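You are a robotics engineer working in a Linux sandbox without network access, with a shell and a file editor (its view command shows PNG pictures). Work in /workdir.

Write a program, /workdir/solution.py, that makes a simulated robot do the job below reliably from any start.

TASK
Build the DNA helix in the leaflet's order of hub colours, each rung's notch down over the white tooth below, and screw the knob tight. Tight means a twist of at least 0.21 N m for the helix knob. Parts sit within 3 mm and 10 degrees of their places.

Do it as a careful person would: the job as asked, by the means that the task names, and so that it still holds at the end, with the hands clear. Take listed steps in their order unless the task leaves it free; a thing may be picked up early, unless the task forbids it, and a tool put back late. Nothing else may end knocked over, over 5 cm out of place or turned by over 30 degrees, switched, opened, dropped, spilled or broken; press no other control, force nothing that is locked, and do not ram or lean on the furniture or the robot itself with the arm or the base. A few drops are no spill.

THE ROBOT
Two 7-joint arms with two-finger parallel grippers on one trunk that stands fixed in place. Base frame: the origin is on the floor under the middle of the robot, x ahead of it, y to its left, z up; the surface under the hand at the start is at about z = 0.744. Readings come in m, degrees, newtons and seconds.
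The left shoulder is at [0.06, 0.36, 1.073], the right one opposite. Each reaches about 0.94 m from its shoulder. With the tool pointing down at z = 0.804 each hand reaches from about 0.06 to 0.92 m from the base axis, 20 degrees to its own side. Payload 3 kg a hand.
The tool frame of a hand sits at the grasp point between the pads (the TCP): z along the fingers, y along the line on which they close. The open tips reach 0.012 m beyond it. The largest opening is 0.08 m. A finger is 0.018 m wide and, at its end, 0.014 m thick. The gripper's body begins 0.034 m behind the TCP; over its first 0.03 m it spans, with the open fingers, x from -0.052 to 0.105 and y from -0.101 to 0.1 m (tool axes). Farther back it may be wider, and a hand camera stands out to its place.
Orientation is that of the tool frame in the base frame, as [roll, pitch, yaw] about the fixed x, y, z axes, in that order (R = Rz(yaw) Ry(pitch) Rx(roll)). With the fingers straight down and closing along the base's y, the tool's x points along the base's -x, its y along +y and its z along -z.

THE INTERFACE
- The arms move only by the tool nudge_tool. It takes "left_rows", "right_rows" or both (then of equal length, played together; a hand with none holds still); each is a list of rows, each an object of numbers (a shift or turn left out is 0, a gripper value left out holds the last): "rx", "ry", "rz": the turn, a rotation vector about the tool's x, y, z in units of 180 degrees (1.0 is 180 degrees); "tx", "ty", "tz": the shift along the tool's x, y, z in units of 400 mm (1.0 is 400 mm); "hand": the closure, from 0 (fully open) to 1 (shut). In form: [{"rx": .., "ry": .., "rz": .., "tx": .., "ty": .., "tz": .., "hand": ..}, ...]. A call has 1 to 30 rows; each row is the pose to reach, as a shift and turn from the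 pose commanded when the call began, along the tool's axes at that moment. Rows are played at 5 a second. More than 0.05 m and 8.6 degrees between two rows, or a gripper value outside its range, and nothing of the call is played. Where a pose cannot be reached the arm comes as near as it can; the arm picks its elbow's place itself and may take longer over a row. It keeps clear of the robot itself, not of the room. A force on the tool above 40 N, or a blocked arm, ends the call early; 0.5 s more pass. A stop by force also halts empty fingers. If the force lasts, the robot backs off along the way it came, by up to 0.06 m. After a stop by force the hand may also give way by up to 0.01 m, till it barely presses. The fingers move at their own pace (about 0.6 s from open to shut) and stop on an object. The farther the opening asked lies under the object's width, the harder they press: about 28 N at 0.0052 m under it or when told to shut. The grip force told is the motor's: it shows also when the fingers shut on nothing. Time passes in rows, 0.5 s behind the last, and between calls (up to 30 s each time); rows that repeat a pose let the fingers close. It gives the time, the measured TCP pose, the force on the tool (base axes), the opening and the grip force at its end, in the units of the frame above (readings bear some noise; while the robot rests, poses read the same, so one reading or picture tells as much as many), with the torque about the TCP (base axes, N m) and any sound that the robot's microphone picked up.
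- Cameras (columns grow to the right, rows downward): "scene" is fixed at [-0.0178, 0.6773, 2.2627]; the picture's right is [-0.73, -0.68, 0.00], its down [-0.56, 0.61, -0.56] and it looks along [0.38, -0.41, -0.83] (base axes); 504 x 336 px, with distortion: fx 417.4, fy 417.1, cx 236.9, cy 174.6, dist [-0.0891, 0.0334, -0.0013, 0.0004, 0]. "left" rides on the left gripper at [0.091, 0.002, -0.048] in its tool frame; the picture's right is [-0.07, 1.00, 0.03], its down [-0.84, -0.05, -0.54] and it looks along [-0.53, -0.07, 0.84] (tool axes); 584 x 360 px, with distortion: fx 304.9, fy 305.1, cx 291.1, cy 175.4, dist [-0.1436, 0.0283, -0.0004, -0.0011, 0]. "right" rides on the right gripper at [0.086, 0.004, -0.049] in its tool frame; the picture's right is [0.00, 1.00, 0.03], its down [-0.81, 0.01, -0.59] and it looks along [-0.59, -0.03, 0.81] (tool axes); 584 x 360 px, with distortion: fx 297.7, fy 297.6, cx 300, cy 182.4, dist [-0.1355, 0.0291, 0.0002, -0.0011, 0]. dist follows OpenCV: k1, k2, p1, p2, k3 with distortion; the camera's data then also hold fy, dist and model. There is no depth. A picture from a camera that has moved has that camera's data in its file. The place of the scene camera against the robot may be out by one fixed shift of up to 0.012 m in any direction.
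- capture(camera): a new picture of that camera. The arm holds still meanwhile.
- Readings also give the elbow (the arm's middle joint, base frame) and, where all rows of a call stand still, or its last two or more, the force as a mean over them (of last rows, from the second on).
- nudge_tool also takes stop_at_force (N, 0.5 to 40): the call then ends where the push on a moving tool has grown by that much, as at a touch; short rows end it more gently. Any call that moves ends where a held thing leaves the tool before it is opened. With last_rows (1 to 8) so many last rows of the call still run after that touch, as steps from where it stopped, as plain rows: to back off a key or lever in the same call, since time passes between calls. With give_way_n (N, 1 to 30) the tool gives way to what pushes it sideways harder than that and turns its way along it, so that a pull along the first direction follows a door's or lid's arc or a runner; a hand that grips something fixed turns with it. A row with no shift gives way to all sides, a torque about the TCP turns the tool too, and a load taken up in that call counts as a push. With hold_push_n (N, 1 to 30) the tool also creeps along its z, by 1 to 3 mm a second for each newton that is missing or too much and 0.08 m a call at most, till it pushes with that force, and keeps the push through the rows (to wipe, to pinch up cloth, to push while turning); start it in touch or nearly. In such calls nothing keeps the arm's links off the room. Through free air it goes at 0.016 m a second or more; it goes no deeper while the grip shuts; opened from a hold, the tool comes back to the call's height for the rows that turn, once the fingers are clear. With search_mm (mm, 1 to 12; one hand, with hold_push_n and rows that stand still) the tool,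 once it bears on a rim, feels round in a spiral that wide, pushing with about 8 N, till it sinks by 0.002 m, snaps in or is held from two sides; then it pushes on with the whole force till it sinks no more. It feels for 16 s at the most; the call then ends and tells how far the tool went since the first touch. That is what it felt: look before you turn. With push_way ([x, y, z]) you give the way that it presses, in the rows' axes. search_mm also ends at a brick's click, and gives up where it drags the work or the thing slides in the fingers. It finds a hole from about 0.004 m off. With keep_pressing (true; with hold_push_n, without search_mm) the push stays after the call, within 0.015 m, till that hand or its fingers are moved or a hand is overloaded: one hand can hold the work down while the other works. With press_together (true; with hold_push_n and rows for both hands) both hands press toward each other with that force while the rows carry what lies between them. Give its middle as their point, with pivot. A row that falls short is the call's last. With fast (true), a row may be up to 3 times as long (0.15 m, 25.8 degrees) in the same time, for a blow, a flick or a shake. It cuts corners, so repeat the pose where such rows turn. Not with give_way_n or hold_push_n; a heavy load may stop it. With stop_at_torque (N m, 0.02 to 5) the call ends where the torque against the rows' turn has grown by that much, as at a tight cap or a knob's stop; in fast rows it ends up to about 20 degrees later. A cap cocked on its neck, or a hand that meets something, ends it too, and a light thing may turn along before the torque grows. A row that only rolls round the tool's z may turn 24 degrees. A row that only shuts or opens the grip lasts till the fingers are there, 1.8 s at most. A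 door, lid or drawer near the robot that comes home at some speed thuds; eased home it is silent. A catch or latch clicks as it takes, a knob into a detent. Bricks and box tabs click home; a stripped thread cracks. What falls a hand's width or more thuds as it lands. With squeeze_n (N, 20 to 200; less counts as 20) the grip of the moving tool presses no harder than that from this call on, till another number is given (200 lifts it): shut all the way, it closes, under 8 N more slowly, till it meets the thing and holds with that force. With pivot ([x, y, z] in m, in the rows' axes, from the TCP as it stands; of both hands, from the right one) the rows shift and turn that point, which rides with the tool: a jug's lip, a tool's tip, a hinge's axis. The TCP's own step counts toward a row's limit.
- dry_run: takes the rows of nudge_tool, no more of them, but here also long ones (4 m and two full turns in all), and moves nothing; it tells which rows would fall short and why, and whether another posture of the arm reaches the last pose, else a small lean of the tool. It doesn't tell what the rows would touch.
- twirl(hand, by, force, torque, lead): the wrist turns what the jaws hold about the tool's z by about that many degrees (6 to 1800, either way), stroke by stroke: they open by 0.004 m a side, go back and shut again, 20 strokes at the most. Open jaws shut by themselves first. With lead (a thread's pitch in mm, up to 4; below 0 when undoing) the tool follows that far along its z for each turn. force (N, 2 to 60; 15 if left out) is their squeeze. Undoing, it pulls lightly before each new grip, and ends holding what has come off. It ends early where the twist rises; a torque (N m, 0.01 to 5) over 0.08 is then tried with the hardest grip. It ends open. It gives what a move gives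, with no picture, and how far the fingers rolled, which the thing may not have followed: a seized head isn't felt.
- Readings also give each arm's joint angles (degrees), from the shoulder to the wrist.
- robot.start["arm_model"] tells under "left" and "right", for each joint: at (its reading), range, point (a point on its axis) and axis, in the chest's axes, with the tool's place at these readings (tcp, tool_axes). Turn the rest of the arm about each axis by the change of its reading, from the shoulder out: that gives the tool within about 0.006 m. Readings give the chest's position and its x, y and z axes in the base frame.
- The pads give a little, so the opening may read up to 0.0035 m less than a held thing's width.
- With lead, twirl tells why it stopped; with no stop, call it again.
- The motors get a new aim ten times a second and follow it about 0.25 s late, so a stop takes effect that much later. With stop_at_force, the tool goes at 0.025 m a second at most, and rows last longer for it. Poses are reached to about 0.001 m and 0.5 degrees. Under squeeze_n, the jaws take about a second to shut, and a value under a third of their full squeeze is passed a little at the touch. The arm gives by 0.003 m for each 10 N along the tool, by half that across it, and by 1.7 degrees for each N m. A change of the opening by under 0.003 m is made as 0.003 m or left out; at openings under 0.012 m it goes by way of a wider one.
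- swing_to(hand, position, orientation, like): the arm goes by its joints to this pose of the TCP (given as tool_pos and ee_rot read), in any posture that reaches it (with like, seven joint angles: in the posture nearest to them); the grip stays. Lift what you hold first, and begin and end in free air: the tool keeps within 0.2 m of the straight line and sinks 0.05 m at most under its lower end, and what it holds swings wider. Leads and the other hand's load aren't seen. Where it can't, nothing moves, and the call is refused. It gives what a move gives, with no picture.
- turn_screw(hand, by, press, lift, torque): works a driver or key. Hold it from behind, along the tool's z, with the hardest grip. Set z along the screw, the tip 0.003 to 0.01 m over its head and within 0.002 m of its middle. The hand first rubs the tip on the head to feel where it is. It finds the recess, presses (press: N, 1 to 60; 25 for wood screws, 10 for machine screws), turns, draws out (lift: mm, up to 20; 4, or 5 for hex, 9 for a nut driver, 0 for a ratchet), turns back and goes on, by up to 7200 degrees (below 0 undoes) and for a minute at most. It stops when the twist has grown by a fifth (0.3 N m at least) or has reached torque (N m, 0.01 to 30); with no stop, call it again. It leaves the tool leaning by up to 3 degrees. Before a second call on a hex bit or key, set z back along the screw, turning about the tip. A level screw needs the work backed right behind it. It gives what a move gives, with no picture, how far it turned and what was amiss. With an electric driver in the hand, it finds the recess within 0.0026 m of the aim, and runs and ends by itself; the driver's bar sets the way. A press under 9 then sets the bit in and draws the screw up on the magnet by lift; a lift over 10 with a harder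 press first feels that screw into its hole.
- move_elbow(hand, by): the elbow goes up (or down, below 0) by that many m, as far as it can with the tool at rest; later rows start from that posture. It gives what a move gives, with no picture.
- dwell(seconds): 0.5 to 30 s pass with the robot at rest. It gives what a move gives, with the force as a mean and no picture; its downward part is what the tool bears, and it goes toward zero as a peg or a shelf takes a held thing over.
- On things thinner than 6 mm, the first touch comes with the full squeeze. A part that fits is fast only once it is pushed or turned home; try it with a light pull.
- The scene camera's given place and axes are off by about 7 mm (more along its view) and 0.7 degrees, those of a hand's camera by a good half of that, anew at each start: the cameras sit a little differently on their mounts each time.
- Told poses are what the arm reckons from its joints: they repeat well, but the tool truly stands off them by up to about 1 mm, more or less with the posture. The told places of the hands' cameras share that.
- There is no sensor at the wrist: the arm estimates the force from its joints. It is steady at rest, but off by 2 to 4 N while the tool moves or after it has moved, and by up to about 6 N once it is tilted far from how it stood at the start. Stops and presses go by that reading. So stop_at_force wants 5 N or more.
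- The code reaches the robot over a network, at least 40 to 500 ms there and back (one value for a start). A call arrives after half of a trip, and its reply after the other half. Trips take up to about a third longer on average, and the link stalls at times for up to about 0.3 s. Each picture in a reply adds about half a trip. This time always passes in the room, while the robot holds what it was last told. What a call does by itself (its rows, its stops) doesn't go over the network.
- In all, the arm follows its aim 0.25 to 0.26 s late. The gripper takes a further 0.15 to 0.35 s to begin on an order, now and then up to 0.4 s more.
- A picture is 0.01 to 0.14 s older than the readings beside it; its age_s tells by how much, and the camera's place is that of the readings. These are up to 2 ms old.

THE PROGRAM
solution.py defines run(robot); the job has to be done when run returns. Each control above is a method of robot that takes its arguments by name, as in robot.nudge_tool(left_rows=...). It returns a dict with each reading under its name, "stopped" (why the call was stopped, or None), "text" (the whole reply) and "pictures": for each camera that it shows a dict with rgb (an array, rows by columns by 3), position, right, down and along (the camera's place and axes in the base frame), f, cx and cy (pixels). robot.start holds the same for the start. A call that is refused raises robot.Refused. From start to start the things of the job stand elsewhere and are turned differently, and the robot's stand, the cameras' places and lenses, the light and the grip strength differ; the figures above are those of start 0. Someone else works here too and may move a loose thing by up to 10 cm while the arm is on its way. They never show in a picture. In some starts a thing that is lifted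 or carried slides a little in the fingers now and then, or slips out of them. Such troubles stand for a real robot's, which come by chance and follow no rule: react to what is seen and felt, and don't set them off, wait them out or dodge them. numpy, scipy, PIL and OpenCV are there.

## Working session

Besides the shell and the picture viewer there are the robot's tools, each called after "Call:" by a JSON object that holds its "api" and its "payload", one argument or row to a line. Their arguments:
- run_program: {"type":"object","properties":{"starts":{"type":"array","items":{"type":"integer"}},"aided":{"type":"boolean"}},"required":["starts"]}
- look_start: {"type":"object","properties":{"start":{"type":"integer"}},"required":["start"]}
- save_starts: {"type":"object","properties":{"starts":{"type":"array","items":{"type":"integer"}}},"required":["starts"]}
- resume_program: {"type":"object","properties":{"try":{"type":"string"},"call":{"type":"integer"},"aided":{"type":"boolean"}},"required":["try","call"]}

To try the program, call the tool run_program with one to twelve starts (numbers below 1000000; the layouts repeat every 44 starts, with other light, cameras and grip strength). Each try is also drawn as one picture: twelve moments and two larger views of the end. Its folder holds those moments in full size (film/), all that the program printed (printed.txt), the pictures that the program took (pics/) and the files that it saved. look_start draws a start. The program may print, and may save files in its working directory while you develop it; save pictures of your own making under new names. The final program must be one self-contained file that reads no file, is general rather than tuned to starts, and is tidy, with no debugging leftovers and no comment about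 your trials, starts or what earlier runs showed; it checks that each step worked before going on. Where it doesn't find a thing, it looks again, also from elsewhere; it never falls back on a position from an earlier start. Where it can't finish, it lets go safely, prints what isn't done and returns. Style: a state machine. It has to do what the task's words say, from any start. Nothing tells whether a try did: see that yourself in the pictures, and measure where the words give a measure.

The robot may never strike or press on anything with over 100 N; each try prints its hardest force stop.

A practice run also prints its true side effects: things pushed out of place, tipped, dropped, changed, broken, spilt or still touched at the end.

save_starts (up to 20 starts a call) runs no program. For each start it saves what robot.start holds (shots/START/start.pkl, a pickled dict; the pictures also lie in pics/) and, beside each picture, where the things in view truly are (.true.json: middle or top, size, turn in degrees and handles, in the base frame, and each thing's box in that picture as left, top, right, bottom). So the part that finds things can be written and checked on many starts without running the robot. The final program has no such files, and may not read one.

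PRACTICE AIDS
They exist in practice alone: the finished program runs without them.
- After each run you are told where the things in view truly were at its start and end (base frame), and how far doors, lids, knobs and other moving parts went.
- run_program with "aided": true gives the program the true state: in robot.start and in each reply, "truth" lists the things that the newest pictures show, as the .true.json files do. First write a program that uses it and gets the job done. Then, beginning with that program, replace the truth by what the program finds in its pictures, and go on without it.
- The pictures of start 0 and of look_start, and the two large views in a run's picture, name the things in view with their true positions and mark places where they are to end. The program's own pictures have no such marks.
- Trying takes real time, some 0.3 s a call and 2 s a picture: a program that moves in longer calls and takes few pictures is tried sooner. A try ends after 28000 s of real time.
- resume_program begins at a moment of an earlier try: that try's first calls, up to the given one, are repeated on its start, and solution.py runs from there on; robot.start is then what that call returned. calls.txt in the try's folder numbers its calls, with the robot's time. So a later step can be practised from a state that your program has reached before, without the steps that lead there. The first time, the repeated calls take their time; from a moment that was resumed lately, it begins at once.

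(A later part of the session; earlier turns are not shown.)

```bash
cd /workdir && cat src/p4_job.py
```

```text
# ---------------------------------------------------------------------------- moving about
ABOVE = 0.05
MARGINS = (0.0013, 0.0003, -0.001)


class Crew:
    """The two arms in the room: routes, viewpoints, picking up and putting down."""

    def __init__(self, robot):
        readings = dict(robot.start)
        self.arms = [Arm(robot, readings, side) for side in ("left", "right")]
        self.room = Room()

    def other(self, arm):
        return self.arms[arm is self.arms[0]]

    def nearest_first(self, p):
        return sorted(self.arms, key=lambda arm: gap(arm.shoulder, p))

    def forward(self):
        """The bearing from the table's front edge to its back."""
        return bearing(self.room.sheet.R[:, 0]) if self.room.sheet else 0.0

    def bare_spots(self):
        """Places on the table in front of the leaflet and the stand, the best first."""
        stand = self.room.stand.p
        sheet = self.room.sheet or placed(stand + (0.32, 0.0, HEADER_HEIGHT))
        spots = sheet(level_grid(np.array([-0.41, 0.0, -HEADER_HEIGHT]), 0.12, 0.28, 0.04))
        spots = [spot for spot in map(self.room.ground, spots.reshape(-1, 3))
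                 if spot[2] == self.room.table]
        obstacles = self.room.obstacles()

        def merit(spot):
            room = obstacles.distance(np.array([spot, spot + UP * 0.01])).min()
            nearest, farthest = sorted(gap(spot, arm.shoulder) for arm in self.arms)
            return (4 * min(room, 0.1) - gap(spot, stand)
                    - 3 * max(farthest - 0.68, 0.0) - max(0.5 - nearest, 0.0))

        return sorted(spots, key=merit, reverse=True)

    def route(self, arm, goal):
        """The cheapest free way to the goal by way of a few raised poses; None if there is none.
        With a load, height costs more."""
        obstacles, start, load = self.room.obstacles(), arm.aim, arm.load()
        ends = min(obstacles.clearance(arm, pose, arm.opening, load) for pose in (start, goal))
        wanted = min(0.015, ends - 0.001)
        apart = min(0.04, arm.apart(start, self.other(arm)) - 0.002)
        spare = min(0.0, arm.spare_reach(start)) - 0.004
        front = self.room.stand.p - heading(self.forward()) * 0.22 if self.room.stand else goal.p
        vias = [start, goal, Pose(front, (start.yaw + goal.yaw) / 2, (start.tilt + goal.tilt) / 2)]
        vias += [pose.shifted(unit(arm.shoulder - pose.p) * 0.12) for pose in (start, goal)]
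        nodes = [goal] + [via.at_height(self.room.table + height) for via in vias
                          for height in (0.07, 0.14, 0.25, 0.33)]

        def passable(pose):
            return (arm.reaches(pose, spare) and arm.apart(pose, self.other(arm)) >= apart
                    and obstacles.clearance(arm, pose, arm.opening, load) >= wanted)

        queue, done, serial = [(0.0, 0, 0.0, [start])], set(), count(1)
        while queue:
            _, _, cost, path = heappop(queue)
            here = path[-1]
            if here in done or len(path) > 1 and not all(map(passable, path[-2].towards(here, 0.015, 7))):
                continue
            if here is goal:
                return path[1:]
            done.add(here)
            for node in nodes:
                height = (here.p[2] + node.p[2]) / 2 - self.room.table
                more = cost + 0.02 + np.linalg.norm(node.p - here.p) * (1 + 10 * height * arm.holds())
                heappush(queue, (more + np.linalg.norm(goal.p - node.p), next(serial), more,
                                 path + [node]))
        return None

    def travel(self, arm, goal, within=0.004):
        other = self.other(arm)
        if other.held is None and arm.held is None and arm.apart(goal, other) < 0.08:
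            self.park(other)
        path = self.route(arm, goal)
        if path is None and other.held is None:
            self.park(other)
            path = self.route(arm, goal)
        if path is None:
            raise Trouble(f"no free way for the {arm.side} hand")
        arm.move(*path, step=0.04 if arm.held is None else 0.025, within=within)
        arm.raise_elbow()

    def park(self, arm):
        goal = Pose(np.array([0.38, 0.45 * arm.sign, self.room.table + 0.33]), 0.0)
        if arm.miss(goal) > 0.02:
            path = self.route(arm, goal)
            if path is None:
                raise Trouble(f"no free way back for the {arm.side} hand")
            try:
                arm.move(*path, within=0.01)
            except Stuck:
                if arm.tool().p[2] < self.room.table + ROD_TOP + 0.06:
                    raise
            arm.raise_elbow()
            arm.untangle(goal)

    def vantages(self, arm, target, stances):
        """Yields those of the stances (distance, yaw, tilt) that the arm can take, as poses
        from which nothing stands before the target."""
        obstacles = self.room.obstacles()
        for distance, yaw, tilt in stances:
            pose = arm.facing(target, distance, yaw, tilt)
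            eye = pose.frame(arm.mount.p)
            sight = np.linspace(eye, target + unit(eye - target) * 0.09, 25)
            if (arm.reaches(pose, 0.01) and abs(eye[1] - self.room.stand.p[1]) < 0.52
                    and obstacles.clearance(arm, pose, OPEN) > 0.02
                    and obstacles.distance(sight).min() > 0.004):
                yield pose

    def look(self, arm, target, distances, turn=0.0, tilts=(0.0, 12.0, 25.0)):
        """Takes the camera to a good place, looking about this far round from straight out
        of the shoulder, and returns its shot; None if there is no such place."""
        yaw = bearing(target - arm.shoulder) + turn
        stances = [(distance, yaw + more, tilt) for more in (0, -20, 20) for distance in distances
                   for tilt in tilts]
        pose = next(self.vantages(arm, target, stances), None)
        if pose is None:
            return None
        self.travel(arm, pose)
        self.open_hand(arm)
        return arm.snap()

    def open_hand(self, arm):
        if arm.opening != OPEN:
            arm.spread(OPEN)

    def can_grip(self, arm, grip, thing, obstacles, margin=MARGINS[0]):
        """Whether the hand can come straight down to this grip, and go up again."""
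        pose = arm.unwound(grip.on(thing))
        return (arm.reaches(pose, 0.002)
                and all(obstacles.clearance(arm, pose.shifted(UP * rise), grip.opening) > margin
                        for rise in (0.0, 0.012, 0.025, ABOVE)))

    def pick_up(self, arm, grip, thing):
        """Grips the thing and lifts it. False if it is no longer where it was seen."""
        pose = arm.unwound(grip.on(thing))
        arm.spread(grip.opening)
        self.travel(arm, pose.shifted(UP * ABOVE), within=0.001)
        fit = fit_thing([arm.view()], parts_of(thing), thing.frame, flat_spread(0.003, 3.0))
        if fit.seen > 40 and (fit.support < 0.25 or gap(fit.frame.p, thing.p) > 0.005):
            return False
        arm.move(pose.shifted(UP * 0.026), within=0.001)
        if arm.feel_to(pose) or arm.aim.p[2] - pose.p[2] < 0.0025:
            arm.spread(0.0)
            arm.held, arm.grip = thing, grip
        if not arm.holds():
            self.let_go(arm, grip.opening)
            return False
        self.room.remove(thing)
        arm.move(arm.aim.shifted(UP * ABOVE), step=0.012)
        self.check_hold(arm)
        return True

    def check_hold(self, arm):
        if not arm.holds():
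            raise Trouble(f"the {arm.side} hand lost its load")

    def let_go(self, arm, opening):
        arm.spread(opening)
        arm.held = arm.grip = None
        arm.move(arm.aim.shifted(UP * ABOVE), step=0.012)

    def can_lay(self, arm, grip, thing, obstacles):
        return (obstacles.around(thing).min() > 0.028
                and arm.reaches(arm.unwound(grip.on(thing)), 0.015)
                and self.can_grip(arm, grip, thing, obstacles))

    def put_down(self, arm, target):
        """Lays the held thing down as the target says."""
        pose = arm.unwound(arm.grip.on(target))
        self.travel(arm, pose.shifted(UP * ABOVE))
        self.check_hold(arm)
        arm.move(pose.shifted(UP * 0.015), step=0.012)
        arm.feel_to(pose, step=0.0015, force=6.0)
        self.let_go(arm, arm.grip.opening)
        self.room.add(target)

    def layings(self, arm, grip, thing, obstacles):
        """Yields ways for the thing to lie on the bare table that suit this grip, the best first."""
        for spot, turn in product(self.bare_spots()[:12], (0, -25, 25, -50, 50, -75, 75, -100, 100)):
            target = replace(thing, p=spot, yaw=bearing(spot - arm.shoulder) + turn - grip.local.yaw)
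            if self.can_lay(arm, grip, target, obstacles):
                yield target

    def slide_clear(self, thing):
        """Draws a thing that no grip gets at a little way towards free room and the nearer arm,
        under a light press of the shut fingers."""
        arm, obstacles = self.nearest_first(thing.p)[0], self.room.obstacles(without=thing)

        def at(shift):
            return replace(thing, p=thing.p + shift)

        def merit(shift):
            room = np.minimum(obstacles.around(at(shift)), 0.025)
            return room.min() + room.mean() - 0.4 * max(gap(at(shift).p, arm.shoulder), 0.78)

        tightest = min(obstacles.around(thing).min(), cloud_of(thing)[0, 3]) - 0.0005
        shifts = [shift for shift in np.vstack([heading(YAWS[::4]) * way for way in (0.012, 0.03)])
                  if all(obstacles.around(at(shift * share)).min() > tightest
                         for share in (0.25, 0.5, 0.75, 1.0))]
        for shift, touch in product(sorted(shifts, key=merit, reverse=True)[:8], touches(thing)):
            if all(self.can_grip(arm, touch, way, obstacles) for way in (thing, at(shift))):
                pose = arm.unwound(touch.on(thing))
                arm.spread(0.0)
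                self.travel(arm, pose.shifted(UP * ABOVE))
                arm.move(pose.shifted(UP * 0.012), step=0.012)
                arm.feel_to(pose, step=0.0015, force=6.0)
                arm.play([arm.aim] * 5 + arm.aim.towards(arm.aim.shifted(shift), 0.002, 1.0),
                         hold_push_n=6.0, push_way=(-UP @ pose.frame.R).tolist())
                arm.resume()
                arm.move(arm.aim.shifted(UP * ABOVE), step=0.012)
                return

    def rise(self, arm):
        """Takes the hand straight up till it and its load are clear of everything. A load that
        has caught on something is let down again and left there."""
        obstacles, start = self.room.obstacles(), arm.aim
        for rise in np.arange(0.0, 0.3, 0.01):
            pose = start.shifted(UP * rise)
            if obstacles.clearance(arm, pose, arm.opening, arm.load()) > 0.012:
                break
        free = arm.feel_to(pose, step=0.005) and arm.reading("wrist_force")[2] > -9.0
        if arm.held and not free:
            arm.feel_to(start)
            self.let_go(arm, arm.grip.opening)

    def empty_hands(self):
        """Gets both hands clear, and lays what they hold on the table."""
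        for arm in self.arms:
            arm.resume()
            if arm.held and not arm.holds():
                arm.spread(arm.grip.opening)
                arm.held = arm.grip = None
            self.rise(arm)
        for arm in self.arms:
            if arm.held:
                self.park(self.other(arm))
                target = next(self.layings(arm, arm.grip, arm.held, self.room.obstacles()), None)
                if target is None:
                    raise Trouble("there is no free place on the table")
                self.put_down(arm, target)


# ---------------------------------------------------------------------------- the job
HOVER = 0.008
PROUD = 0.0017
TRUST = 0.7
AIM_SHORT = 0.0005
TIGHT, SURELY_TIGHT = 0.21, 0.3
PATIENCE = 60
SEARCH = sorted(product(range(-4, 5), range(-2, 3)), key=lambda xy: xy[0] ** 2 + 3 * xy[1] ** 2)
CALIBRATION_STANCES = ((0.28, -70, -20.0), (0.28, -35, 15.0), (0.2, 0, -25.0), (0.26, 0, 22.0),
                       (0.2, 10, 0.0), (0.24, 45, -15.0), (0.2, 85, 5.0), (0.24, 120, -10.0))
Plan = namedtuple("Plan", "cost arm grip thing target")


class State(Enum):
    SURVEY = auto()
    CALIBRATE = auto()
    READ = auto()
    MEASURE_STAND = auto()
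    FETCH = auto()
    ALIGN = auto()
    THREAD = auto()
    CHECK_RUNG = auto()
    RESEAT = auto()
    RUN_DOWN = auto()
    TIGHTEN = auto()
    CHECK_KNOB = auto()
    RECOVER = auto()
    GIVE_UP = auto()
    DONE = auto()


class Job(Crew):
    """One method for each state; each returns the next state."""

    def __init__(self, robot):
        super().__init__(robot)
        self.calibrated = self.stand_measured = self.stand_yaw_known = self.led_home = False
        self.order = self.placer = self.goal = self.entry = self.misfit = self.came_from = None
        self.survey_shots, self.not_knobs, self.twists = [], [], []
        self.knob_gap = 0.0
        self.patience = PATIENCE

    def run(self, state=State.SURVEY):
        """Each step uses up patience, a trouble more of it; each part that is set renews it."""
        while state is not State.DONE:
            self.patience -= 1
            try:
                following = getattr(self, state.name.lower())()
            except (Trouble, ValueError, cv2.error) as trouble:
                print(f"{state.name}: {trouble}")
                self.patience -= 4
                following = State.DONE if state is State.GIVE_UP else State.RECOVER
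            self.came_from, state = state, following
            if self.patience <= 0 and state is not State.DONE:
                state = State.GIVE_UP

    # ---- looking round
    def survey(self):
        room, self.survey_shots = self.room, []
        for x, spread, yaw in ((0.6, 0.235, 0.0), (0.52, 0.15, 25.0), (0.66, 0.2, -20.0)):
            for arm in self.arms:
                for step, tilt in ((-0.04, -18.0), (0.04, -3.0)):
                    place = np.array([x + step, arm.sign * spread - 0.065, room.table + 0.375])
                    self.travel(arm, Pose(place, yaw * arm.sign, tilt))
                    self.open_hand(arm)
                    self.survey_shots.append((arm, arm.snap()))
            if self.take_stock(self.survey_shots):
                break
        if room.stand is None or not room.rungs + room.stack:
            raise Trouble("the kit is not to be seen")
        if not self.calibrated:
            return State.CALIBRATE
        if self.order is None:
            return State.READ
        if not self.stand_measured:
            return State.MEASURE_STAND
        return self.go_on()

    def go_on(self):
        """A part that is not on the table may be on the rod."""
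        room = self.room
        if len(room.rungs) + len(room.stack) < RUNG_COUNT:
            return State.CHECK_RUNG
        if len(room.stack) == RUNG_COUNT and not room.knob:
            return State.CHECK_KNOB
        room.rod_taken = False
< truncated lines 337-568 >
...m.unwound(grip.on(way)))))

        for arm, grip in [] if thing.lean else placings:
            for way in ways(arm, grip):
                return Plan(-1.0, arm, grip, way, None)
        targets = list(self.layings(*placings[0], replace(thing, lean=0.0), emptied))
        for margin, grip, arm in product(MARGINS, carrying_grips(bool(thing.colour)),
                                         self.nearest_first(thing.p)):
            for way, target in product(ways(arm, grip, margin)[:1], targets):
                for turned_target in target.turnings():
                    if self.can_lay(arm, grip, turned_target, emptied):
                        return Plan(grip.cost + 10 * MARGINS.index(margin), arm, grip, way,
                                    turned_target)
        return None

    def plan_righting(self, knob):
        """How to take a fallen knob and set it down as near to upright as the hand can turn it."""
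        obstacles = self.room.obstacles(without=knob)
        holds = [(arm, righting_grip(way, tilt), way) for tilt, arm, way
                 in product(RIGHTING_TILTS, self.nearest_first(knob.p), knob.turnings())]
        holds = [hold for hold in holds if self.can_grip(*hold, obstacles)]
        for lean, (arm, grip, way) in product(np.arange(0.0, knob.lean, 10.0), holds):
            tipped = replace(way, lean=np.copysign(lean, way.lean))
            if min(RIGHTING_TILTS) <= grip.on(tipped).tilt <= max(RIGHTING_TILTS):
                for target in self.layings(arm, grip, tipped, obstacles):
                    return Plan(0.0, arm, grip, way, target)
        return None

    def can_wait(self, thing, placings):
        """Low for a thing that is easy to take now, or that the growing stack will shut in."""
        later = replace(self.room, stack=[thing] * RUNG_COUNT)
        plans = [self.plan_fetch(thing, placings, room) for room in (self.room, later)]
        cost_now, cost_later = (plan.cost if plan else 40.0 for plan in plans)
        return cost_now - 0.5 * cost_later

    def fetch(self):
        room, goal = self.room, self.place_of(len(self.room.stack))
        placings = self.placings(goal)
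        if not placings:
            raise Trouble(f"no hand can bring the {goal.name} down the rod")
        things = [thing for thing in (*room.rungs, room.knob) if thing and thing.colour == goal.colour]
        if not things:
            raise Trouble(f"no {goal.name} is to be seen")
        thing = min(things, key=lambda thing: self.can_wait(thing, placings))
        thing = self.look_closely(thing)
        plan = thing.lean and self.plan_righting(thing) or self.plan_fetch(thing, placings, room)
        if plan is None:
            self.slide_clear(thing)
            raise Trouble(f"the {goal.name} could not be gripped where it lay")
        self.park(self.other(plan.arm))
        if not self.pick_up(plan.arm, plan.grip, plan.thing):
            raise Trouble(f"the {goal.name} did not come into the hand")
        if plan.target:
            self.put_down(plan.arm, plan.target)
            return State.FETCH
        self.placer = plan.arm
        self.goal = min(goal.turnings(), key=lambda way: self.placing_cost(plan.arm, plan.grip, way))
        return State.ALIGN

    # ---- bringing a part down the rod
    def sight_rod(self, view):
        """The level direction across this view, and how far the rod shows off its place."""
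        room = self.room
        across, offset = rod_offset(view, room.stand.p, self.goal.p[2] - room.table + 0.006)
        if offset is None:
            self.stand_measured = False
            raise Trouble("the rod is not where it was")
        return across, offset

    def sight_held(self, view):
        """The held part's place in the other hand's view, if it sits in the fingers as it should."""
        placer = self.placer
        self.check_hold(placer)
        expected = placer.held_frame()
        fit = fit_thing([view], parts_of(placer.held), expected,
                        (0.004, 0.0002, 0.003, 0.3, 4.0, 0.3), placer.fingers(0.001))
        slide = expected.inverse() @ fit.frame
        if fit.support < 0.35 or np.abs(slide.p).max() > 0.004 or slide.R[2, 2] < np.cos(0.09):
            raise Trouble(f"the {placer.held.name} has slid in the fingers")
        return fit.frame.p

    def align(self):
        """Brings the held part over the rod, going by both hands' cameras."""
        placer, watcher, goal = self.placer, self.other(self.placer), self.goal
        hover = self.hover(placer, placer.grip, goal)
        self.travel(placer, hover.shifted(UP * 0.02))
        placer.move(hover, step=0.01, within=0.001)
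        self.check_hold(placer)
        self.travel(watcher, self.watch_post(placer, placer.grip, goal)[1])
        shot = watcher.snap()
        held = self.sight_held(watcher.develop(shot))
        side, side_offset = self.sight_rod(watcher.develop(shot, placer.fingers(0.001)))
        load = moved(parts_of(placer.held), placer.held_frame())
        front, front_offset = self.sight_rod(placer.view(load))
        offset = np.linalg.solve(np.array([side, front, UP]), (side_offset, front_offset, 0.0))
        self.room.stand.p += offset - np.clip(offset, -0.0012, 0.0012)
        self.entry = hover.shifted(TRUST * (goal.p + offset - held) * (1, 1, 0)
                                   - heading(hover.yaw) * AIM_SHORT * bool(goal.colour))
        return State.THREAD

    def feel_in(self, start, depth, spacing, tries):
        """Takes the held part down by this depth, trying places round the start till it goes."""
        placer = self.placer
        for step in SEARCH[:tries]:
            over = start.shifted(turned(start.yaw) @ (*step, 0.0) * spacing)
            placer.move(placer.aim.at_height(start.p[2]), over, step=0.005)
            self.check_hold(placer)
            if placer.feel_to(over.shifted(-UP * depth), step=0.0012, force=6.0):
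                return True
        return False

    def thread(self):
        """Feels for the rod's tip with the held part, leads the part down, and lets go. A rung
        also has to pass the shoulder under the rod's thread."""
        placer, goal = self.placer, self.goal
        if not self.feel_in(self.entry, HOVER + 0.007, 0.0015, 33):
            self.stand_measured = False
            raise Trouble(f"the {goal.name} did not go on to the rod")
        self.sight_held(self.other(placer).view())
        if goal.colour and self.feel_in(placer.aim.shifted(UP * (0.01 - THREAD_LENGTH)),
                                        0.008, 0.001, 11):
            sink = goal.p[2] - placer.held_frame().p[2]
            seated = replace(placer.aim, p=placer.tool().p + UP * sink)
            placer.feel_to(seated.shifted(UP * 0.008), step=0.005)
            placer.feel_to(seated, step=0.001, force=6.0)
            self.led_home = placer.holds() and placer.miss(seated) < 0.002
        placer.spread(placer.grip.opening)
        placer.held = placer.grip = None
        placer.move(placer.aim.backed_off(0.075), step=0.012)
        return State.CHECK_RUNG if goal.colour else State.CHECK_KNOB

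    def check_rung(self):
        """Makes sure that the newest rung sits down over the tooth. One glance will do for a
        rung that was led all the way on to another one."""
        room, goal = self.room, self.place_of(len(self.room.stack))
        glance, self.led_home, rung = self.led_home and room.stack, False, None
        if glance:
            self.open_hand(self.placer)
            fit = fit_threaded([self.placer.view()], goal, room.stand.p)
            if fit.support > 0.4 and fit.seen > 40 and fit.frame.p[2] - goal.p[2] < PROUD:
                rung = goal
        room.rod_taken = True
        rung = rung or find_threaded(self.views_of(goal.p), goal, room.stand.p)
        if rung is None:
            return self.not_on_rod(goal)
        turn = wrap(rung.yaw - goal.yaw)
        if rung.p[2] - goal.p[2] > PROUD or abs(turn) > 12.0:
            self.misfit = rung
            return State.RESEAT
        room.stand.yaw += turn - np.clip(turn, -2.0, 2.0)
        room.stack.append(goal)
        room.rod_taken = False
        self.patience = PATIENCE
        return State.FETCH

    def not_on_rod(self, goal):
        """The stand may have been moved, so this is believed only right after a survey."""
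        if self.came_from not in (State.SURVEY, State.MEASURE_STAND):
            raise Trouble(f"the {goal.name} is not to be seen on the rod")
        self.room.rod_taken = False
        return State.FETCH

    def views_of(self, target):
        """Views of a point on the rod's axis from several sides."""
        shots = [(arm, self.look(arm, target, (0.2, 0.23, 0.26, 0.3), turn * arm.sign, tilts))
                 for arm in self.arms
                 for turn, tilts in ((40.0, (10, 20, 0)), (-15.0, (0, 10, 20)), (-70.0, (10, 20, 0)))]
        views = [arm.develop(shot) for arm, shot in shots if shot]
        if not views:
            raise Trouble("no camera gets a view of the stand")
        return views

    def reseat(self):
        """Turns a rung that rides on the tooth to and fro, with the fingers loosely round its
        bar, for its notch to find the tooth. Lifting it would jam it on the rod."""
        rung, goal = self.misfit, self.place_of(len(self.room.stack))
        print(f"The {rung.name} is not down over the tooth.")
        turn = wrap(goal.yaw - rung.yaw)
        turns = [np.clip(turn, -40.0, 40.0)] if abs(turn) > 40 else [turn + 12, turn - 12, turn + 3]
        ways = [rung]
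        for yaw in rung.yaw + np.array(turns):
            steps = int(abs(yaw - ways[-1].yaw) / 1.5) + 2
            ways += [replace(rung, yaw=yaw) for yaw in np.linspace(ways[-1].yaw, yaw, steps)]
        for arm, grip in product(self.nearest_first(rung.p), THREADING_GRIPS):
            poses = [arm.unwound(grip.on(way)) for way in ways]
            if all(self.can_lead(arm, grip, way, 0.002) for way in ways[::4]):
                self.park(self.other(arm))
                arm.spread(grip.opening)
                self.travel(arm, poses[0].backed_off(0.075), within=0.001)
                if arm.feel_to(poses[0]):
                    arm.spread(0.016)
                    arm.play(poses, stop_at_force=12.0)
                    arm.spread(grip.opening)
                arm.move(arm.aim.backed_off(0.075), step=0.012)
                self.patience -= 8
                return State.CHECK_RUNG
        raise Trouble(f"no hand gets at the {rung.name}")

    # ---- the knob
    def take_knob(self, turn):
        """Brings the open fingers round the knob on the rod, with this much of the wrist's
        clockwise travel in hand beyond the middle, and feels that it is there."""
        goal = self.place_of(RUNG_COUNT)
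        arm = self.nearest_first(goal.p)[0]
        pose = arm.unwound(SCREWING_GRIP.on(goal)).shifted(UP * max(self.knob_gap, 0.0))
        pose = replace(pose, yaw=pose.yaw - arm.twist(pose) + turn)
        self.park(self.other(arm))
        arm.spread(SCREWING_GRIP.opening)
        self.travel(arm, pose.shifted(UP * ABOVE), within=0.001)
        there = arm.feel_to(pose) and abs(arm.spread(0.0) - SCREWING_GRIP.width) < 0.0035
        arm.spread(SCREWING_GRIP.opening)
        if not there:
            raise Trouble("the fingers do not get round the knob")
        return arm, pose

    def run_down(self):
        """Spins the knob down with a squeeze so light that the fingers slip once it sits."""
        arm, pose = self.take_knob(0.0)
        left = 360.0 * self.knob_gap / PITCH + 60.0
        while left > 45.0:
            arm.call("twirl", hand=arm.side, by=min(left, 1440.0), lead=1000 * PITCH, force=8)
            left -= max(arm.readings["fingers rolled"], 360.0)
        arm.resume()
        arm.spread(SCREWING_GRIP.opening)
        arm.move(arm.aim.shifted(UP * ABOVE), pose.shifted(UP * ABOVE))
        self.patience -= 5
        return State.CHECK_KNOB

    def tighten(self):
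        """One stroke with the full grip, pressing the stand on to the table. The twist is the
        wrist's torque over what it reads with open fingers, as a mean over four small turns."""
        arm, pose = self.take_knob(60.0)

        def stroke(**options):
            for _ in range(24):
                arm.play([replace(arm.aim, yaw=arm.aim.yaw - 5.0)] * 3, **options)
                yield arm.reading("torque")[2]

        idle = np.mean(list(stroke()))
        arm.move(pose, within=0.001)
        arm.spread(0.0)
        arm.play([arm.aim] * 8, hold_push_n=10.0)
        torques, twist = [], 0.0
        for torque in stroke(hold_push_n=10.0):
            torques.append(torque - idle)
            twist = max(twist, sum(torques[-4:]) / 4)
            slid_down = pose.p[2] - arm.tool().p[2] > 0.0045
            if twist >= SURELY_TIGHT or slid_down:
                break
        self.twists.append(twist)
        arm.spread(SCREWING_GRIP.opening)
        arm.resume()
        self.let_go(arm, OPEN)
        self.patience -= 3
        return State.CHECK_KNOB

    def check_knob(self):
        """Sees how far the knob stands over the top rung, and what it still needs. Weak fingers
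        slip before it is surely tight; then it has to prove tight in two strokes."""
        room, goal = self.room, self.place_of(RUNG_COUNT)
        room.rod_taken = True
        shots = [(arm, self.look(arm, goal.p, (0.22, 0.26, 0.3), turn, (35.0, 27.0, 20.0)))
                 for arm, turn in product(self.arms, (-25.0, 25.0))]
        views = [arm.develop(shot) for arm, shot in shots if shot]
        fits = [fit_outline(views, KNOB_PARTS, placed(goal.p + UP * lift),
                            (0.002, 0.002, 0.003, 0, 0, 0)) for lift in (0.0, 0.004, 0.008, 0.012)]
        fit = max(fits, key=lambda fit: fit.support)
        if fit.support < 0.4:
            return self.not_on_rod(goal)
        room.stand.p[:2] = fit.frame.p[:2]
        self.knob_gap = float(fit.frame.p[2] - goal.p[2])
        if self.knob_gap > PROUD:
            return State.RUN_DOWN
        twist = max(self.twists, default=0.0)
        if twist < SURELY_TIGHT and sum(stroke >= TIGHT for stroke in self.twists) < 2:
            return State.TIGHTEN
        for arm in self.arms:
            self.park(arm)
        print(f"The helix is built, and the knob took a twist of {twist:.2f} N m.")
        return State.DONE

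    # ---- when something has gone wrong
    def recover(self):
        self.empty_hands()
        for arm in self.arms:
            self.park(arm)
        return State.SURVEY

    def give_up(self):
        try:
            self.empty_hands()
            for arm in self.arms:
                self.park(arm)
        except Trouble as trouble:
            print(f"The hands are not clear: {trouble}")
        print(f"Not done: {RUNG_COUNT - len(self.room.stack)} rungs are still to be set, "
              "and the knob is not tight.")
        return State.DONE


def run(robot):
    Job(robot).run()
```

```bash
cd /workdir && sed -n 335,570p src/p4_job.py
```

```text
            return State.CHECK_KNOB
        room.rod_taken = False
        return State.FETCH

    def take_stock(self, shots):
        """Finds all things in these shots, and tells whether nothing is missing."""
        room, patch = self.room, self.room.patch()
        for arm in self.arms:
            arm.cast *= colour_cast([arm.develop(shot) for taker, shot in shots if taker is arm],
                                    level_grid(patch[0], 0.25, 0.4, 0.005))
        stands = find_stands([arm.develop(shot) for arm, shot in shots], patch[0], 0.25, 0.42,
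                             room.stack_parts())
        if not stands:
            return False
        if room.stand is None or gap(stands[0], room.stand.p) > 0.005:
            room.stand = Thing(stands[0], room.stand.yaw if room.stand else 0.0)
            self.stand_measured = False
        views = [arm.develop(shot, room.screens()) for arm, shot in shots]
        room.trays = find_trays(views, *patch)
        sightings = [(np.linalg.norm(rung.p - view.frame.p), rung) for view in views
                     for rung in find_rungs(view, *patch, room.ground)]
        room.rungs = []
        for _, rung in sorted(sightings, key=lambda sighting: sighting[0]):
            if room.is_free(rung.p, 0.028):
                room.rungs.append(rung)
        knobs = [] if room.rod_taken and len(room.stack) == RUNG_COUNT else self.knobs_in(views)
        room.knob = Thing(min(knobs, key=self.vain_looks)) if knobs else None
        if not self.calibrated:
            return len(room.rungs) >= RUNG_COUNT - 2 and len(room.trays) == 2
        knob = room.knob is not None and not self.vain_looks(room.knob.p)
        parts = len(room.rungs) + len(room.stack) + knob + room.rod_taken
        return parts == RUNG_COUNT + 1 and len(room.trays) == 2

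    def knobs_in(self, views):
        """The places near the kit where something like the knob shows, the likeliest first."""
        room = self.room
        middle, *halves = room.patch()
        return [room.ground(p) for p in find_knobs(views, middle + UP * TRAY_FLOOR / 2, *halves, 0.4)
                if room.is_free(p, 0.025) and (gap(p, room.stand.p) < 0.36
                                               or any(gap(p, tray.p) < 0.28 for tray in room.trays))]

    def vain_looks(self, place):
        """How often a close look has found no knob there."""
        return sum(gap(place, spot) < 0.02 for spot in self.not_knobs)

    def calibrate(self):
        """Feels the table's height, and finds how the cameras sit from views of the rungs."""
        room, shots = self.room, list(self.survey_shots)
        table = self.feel_table(self.nearest_first(room.stand.p)[0])
        for thing in [room.stand, *room.trays, *room.rungs]:
            thing.p[2] += table - room.table
        room.table = table
        for arm in self.arms:
            nearest = sorted(room.rungs, key=lambda rung: gap(rung.p, arm.shoulder))[:3]
            middle = np.mean([rung.p for rung in nearest], axis=0)
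            shots += [(arm, self.look(arm, middle, (distance, distance + 0.05, distance + 0.1),
                                      turn * arm.sign, (tilt, tilt / 2)))
                      for distance, turn, tilt in CALIBRATION_STANCES]
        for _ in range(2):
            views = [(self.arms.index(arm), arm.develop(shot)) for arm, shot in shots if shot]
            fixes = fit_mounts([(camera, view, rung) for camera, view in views
                                for rung in find_rungs(view, *room.patch(), room.ground)])
            if fixes is None:
                raise Trouble("the cameras' views do not agree")
            for arm, fix in zip(self.arms, fixes):
                arm.fix = arm.fix @ fix
        self.calibrated = True
        return State.SURVEY

    def feel_table(self, arm):
        spot = self.bare_spots()[0]
        pose = arm.unwound(Pose(spot + UP * 0.012, bearing(spot - arm.shoulder)))
        arm.spread(0.02)
        self.travel(arm, pose.shifted(UP * 0.04))
        for step in (0.002, 0.0006):
            if arm.feel_to(pose.shifted(-UP * 0.025), step, force=6.0):
                raise Trouble("the table is not to be felt")
            height = arm.tool().p[2] - 0.012
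            arm.move(arm.aim.shifted(UP * 0.005))
        arm.move(pose.shifted(UP * 0.06))
        return height

    def read(self):
        room = self.room
        counts = Counter(rung.colour for rung in room.rungs)
        if counts.total() != RUNG_COUNT:
            raise Trouble(f"{counts.total()} rungs are to be seen")
        target = room.stand.p + (0.3, 0.0, HEADER_HEIGHT)
        votes = Counter()
        for attempt, arm in enumerate(np.repeat(self.nearest_first(target), 5)):
            turn = (0, 8, -8, 16, -16)[attempt % 5] - bearing(target - arm.shoulder)
            nearest = 0.3 + 0.02 * (attempt % 3) if attempt else 0.42
            shot = self.look(arm, target, np.arange(nearest, 0.62, 0.025), turn + self.forward(),
                             (32.0, 26.0, 38.0))
            header = shot and find_header(arm.develop(shot), room.stand.p)
            if not header:
                continue
            target = header((0.0, -0.05, 0.0))
            reading = read_header(arm.develop(shot), header, counts)
            if reading:
                order, room.sheet = reading
                target = room.sheet((0.0, -0.05, 0.0))
                votes[order] += 1
                if 2 * votes[order] - votes.total() >= 2:
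                    self.order = order
                    print("The leaflet's order:", ", ".join(order))
                    return State.SURVEY
        raise Trouble("the leaflet is not to be read")

    def measure_stand(self):
        """Finds the rod's place and the way that the topmost tooth points."""
        room, level = self.room, len(self.room.stack)
        views = self.views_of(room.seat(level))
        base = fit_outline(views, BASE_PARTS + room.stack_parts(), room.stand.frame,
                           flat_spread(0.004, 0.0), reaches=LONG_REACHES)
        fit = fit_outline(views, BASE_PARTS + ROD_PARTS, base.frame, flat_spread(0.001, 0.0))
        if fit.support < 0.3:
            raise Trouble("the stand is not where it was")
        room.stand.p = fit.frame.p
        if level == RUNG_COUNT or self.stand_yaw_known and self.go_on() is State.CHECK_RUNG:
            yaw = room.stand.yaw
        elif level == 0:
            yaw = find_tooth(views, room.stand.p)
        else:
            top = find_threaded(views, self.place_of(level - 1), room.stand.p)
            yaw = top and top.yaw - TWIST * (level - 1)
        if yaw is None:
            raise Trouble("the topmost tooth is not to be seen")
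        room.stand.yaw = yaw
        self.stand_measured = self.stand_yaw_known = True
        return self.go_on()

    def close_views(self, place, tilts):
        """Yields close views from several sides, bringing the rungs and trays there up to date."""
        room, arm = self.room, self.nearest_first(place)[0]
        for turn in np.array([0.0, 60.0, -60.0, 25.0]) * arm.sign:
            shot = self.look(arm, place, (0.2, 0.24, 0.28, 0.33), turn, tilts)
            if shot is None:
                continue
            view = arm.develop(shot, room.screens())
            for tray in room.trays:
                fit = fit_outline([view], TRAY_PARTS, tray.frame, flat_spread(0.003, 1.0))
                if fit.seen > 60 and fit.support > 0.35:
                    tray.p, tray.yaw = fit.frame.p, upright(fit.frame).yaw
            seen = find_rungs(view, place, 0.13, 0.13, room.ground)
            room.rungs = seen + [old for old in room.rungs
                                 if all(gap(old.p, new.p) > 0.028 for new in seen)]
            if len(room.rungs) + len(room.stack) > RUNG_COUNT:
                raise Trouble("a rung has been moved")
            yield view

    def look_closely(self, thing):
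        """The thing as a close look finds it."""
        room = self.room
        if thing.colour:
            for _ in self.close_views(thing.p, (-8.0, 5.0, 18.0)):
                for rung in room.rungs:
                    if rung is not thing and rung.colour == thing.colour and gap(rung.p, thing.p) < 0.028:
                        return rung
        else:
            views = list(islice(self.close_views(thing.p, (22.0, 12.0, 0.0)), 3))
            for place in views and find_knobs(views, thing.p, 0.04, 0.04, 0.0):
                support, knob = knob_as_it_lies(views, room.ground(place))
                if support > 0.5 and room.is_free(knob.p, 0.02):
                    room.knob = knob
                    return knob
            self.not_knobs.append(thing.p)
        raise Trouble(f"the {thing.name} is not where it was")

    # ---- fetching
    def place_of(self, level):
        """The part of this level as it is to sit on the stand."""
        colour = self.order[level] if level < RUNG_COUNT else ""
        return Thing(self.room.seat(level), self.room.stand.yaw + TWIST * level, colour)

    def hover(self, arm, grip, goal):
        """The pose that has the goal's part just over the rod's tip."""
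        rise = self.room.table + ROD_TOP + HOVER - goal.p[2]
        return arm.unwound(grip.on(goal)).shifted(UP * rise)

    def can_lead(self, arm, grip, goal, margin):
        """Whether the hand can go with this grip all the way along the rod."""
        obstacles = self.room.obstacles(without=self.room.stand)
        seated = arm.unwound(grip.on(goal))
        return all(arm.reaches(pose, margin) and obstacles.clearance(arm, pose, grip.opening) > margin
                   for pose in (seated, *seated.towards(self.hover(arm, grip, goal), 0.02, 90.0)))

    def placing_cost(self, arm, grip, goal):
        if not self.can_lead(arm, grip, goal, 0.003):
            return np.inf
        seated = arm.unwound(grip.on(goal))
        return (abs(arm.twist(seated)) / 200 + 5 * max(0.06 - arm.spare_reach(seated), 0.0)
                + self.watch_post(arm, grip, goal)[0])

    def placings(self, goal):
        """The (arm, grip) pairs that can bring the goal's part down the rod, the best first."""
        options = sorted(((min(self.placing_cost(arm, grip, way) for way in goal.turnings()), arm, grip)
                          for arm in self.arms
                          for grip in (THREADING_GRIPS if goal.colour else [SCREWING_GRIP])),
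                         key=lambda option: option[0])
        return [(arm, grip) for cost, arm, grip in options if cost < min(options[0][0] + 0.5, 10)]

    def watch_post(self, placer, grip, goal):
        """(cost, pose) for the other hand to see the held part and the rod from the side."""
        watcher, hub = self.other(placer), self.room.stand.p + UP * (ROD_TOP + HOVER + 0.008)
        hover, seated = self.hover(placer, grip, goal), placer.unwound(grip.on(goal))
        hand = hand_cloud(grip.width)
        spots = hover.frame(hand[:, :3])

        def cost(stance):
            distance, yaw, tilt = stance
            return abs(abs(yaw - hover.yaw) - 90) / 60 + 5 * (distance - 0.28) + abs(tilt - 32) / 60

        yaws = hover.yaw + np.outer((-1, 1), np.arange(45, 136, 15)).ravel()
        for stance in sorted(product((0.28, 0.32, 0.37, 0.43), yaws, (32.0, 42.0, 52.0)), key=cost):
            pose = watcher.facing(hub - UP * 0.03, *stance)
            eye = pose.frame(watcher.mount.p)
            sight = np.linspace(eye, hub + unit(eye - hub) * HUB_RADIUS, 40)
            if (watcher.reaches(pose, 0.01)
                    and min(watcher.apart(pose, placer, held) for held in (hover, seated)) > 0.05
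                    and np.min(np.linalg.norm(sight[:, None] - spots, axis=2) - hand[:, 3]) > 0.004
                    and next(self.vantages(watcher, hub - UP * 0.03, [stance]), None)):
                return cost(stance), pose
        return np.inf, None

    def plan_fetch(self, thing, placings, room):
        """How to take the thing: straight to the rod if a placing hand can grip it as it lies,
        else to a place on the table where one can. None if it is out of reach."""
        obstacles, emptied = room.obstacles(), room.obstacles(without=thing)

        def ways(arm, grip, margin=MARGINS[0]):
            free = [way for way in replace(thing, lean=0.0).turnings()
                    if self.can_grip(arm, grip, way, obstacles, margin)]
            return sorted(free, key=lambda way: abs(arm.twist(arm.unwound(grip.on(way)))))

        for arm, grip in [] if thing.lean else placings:
```

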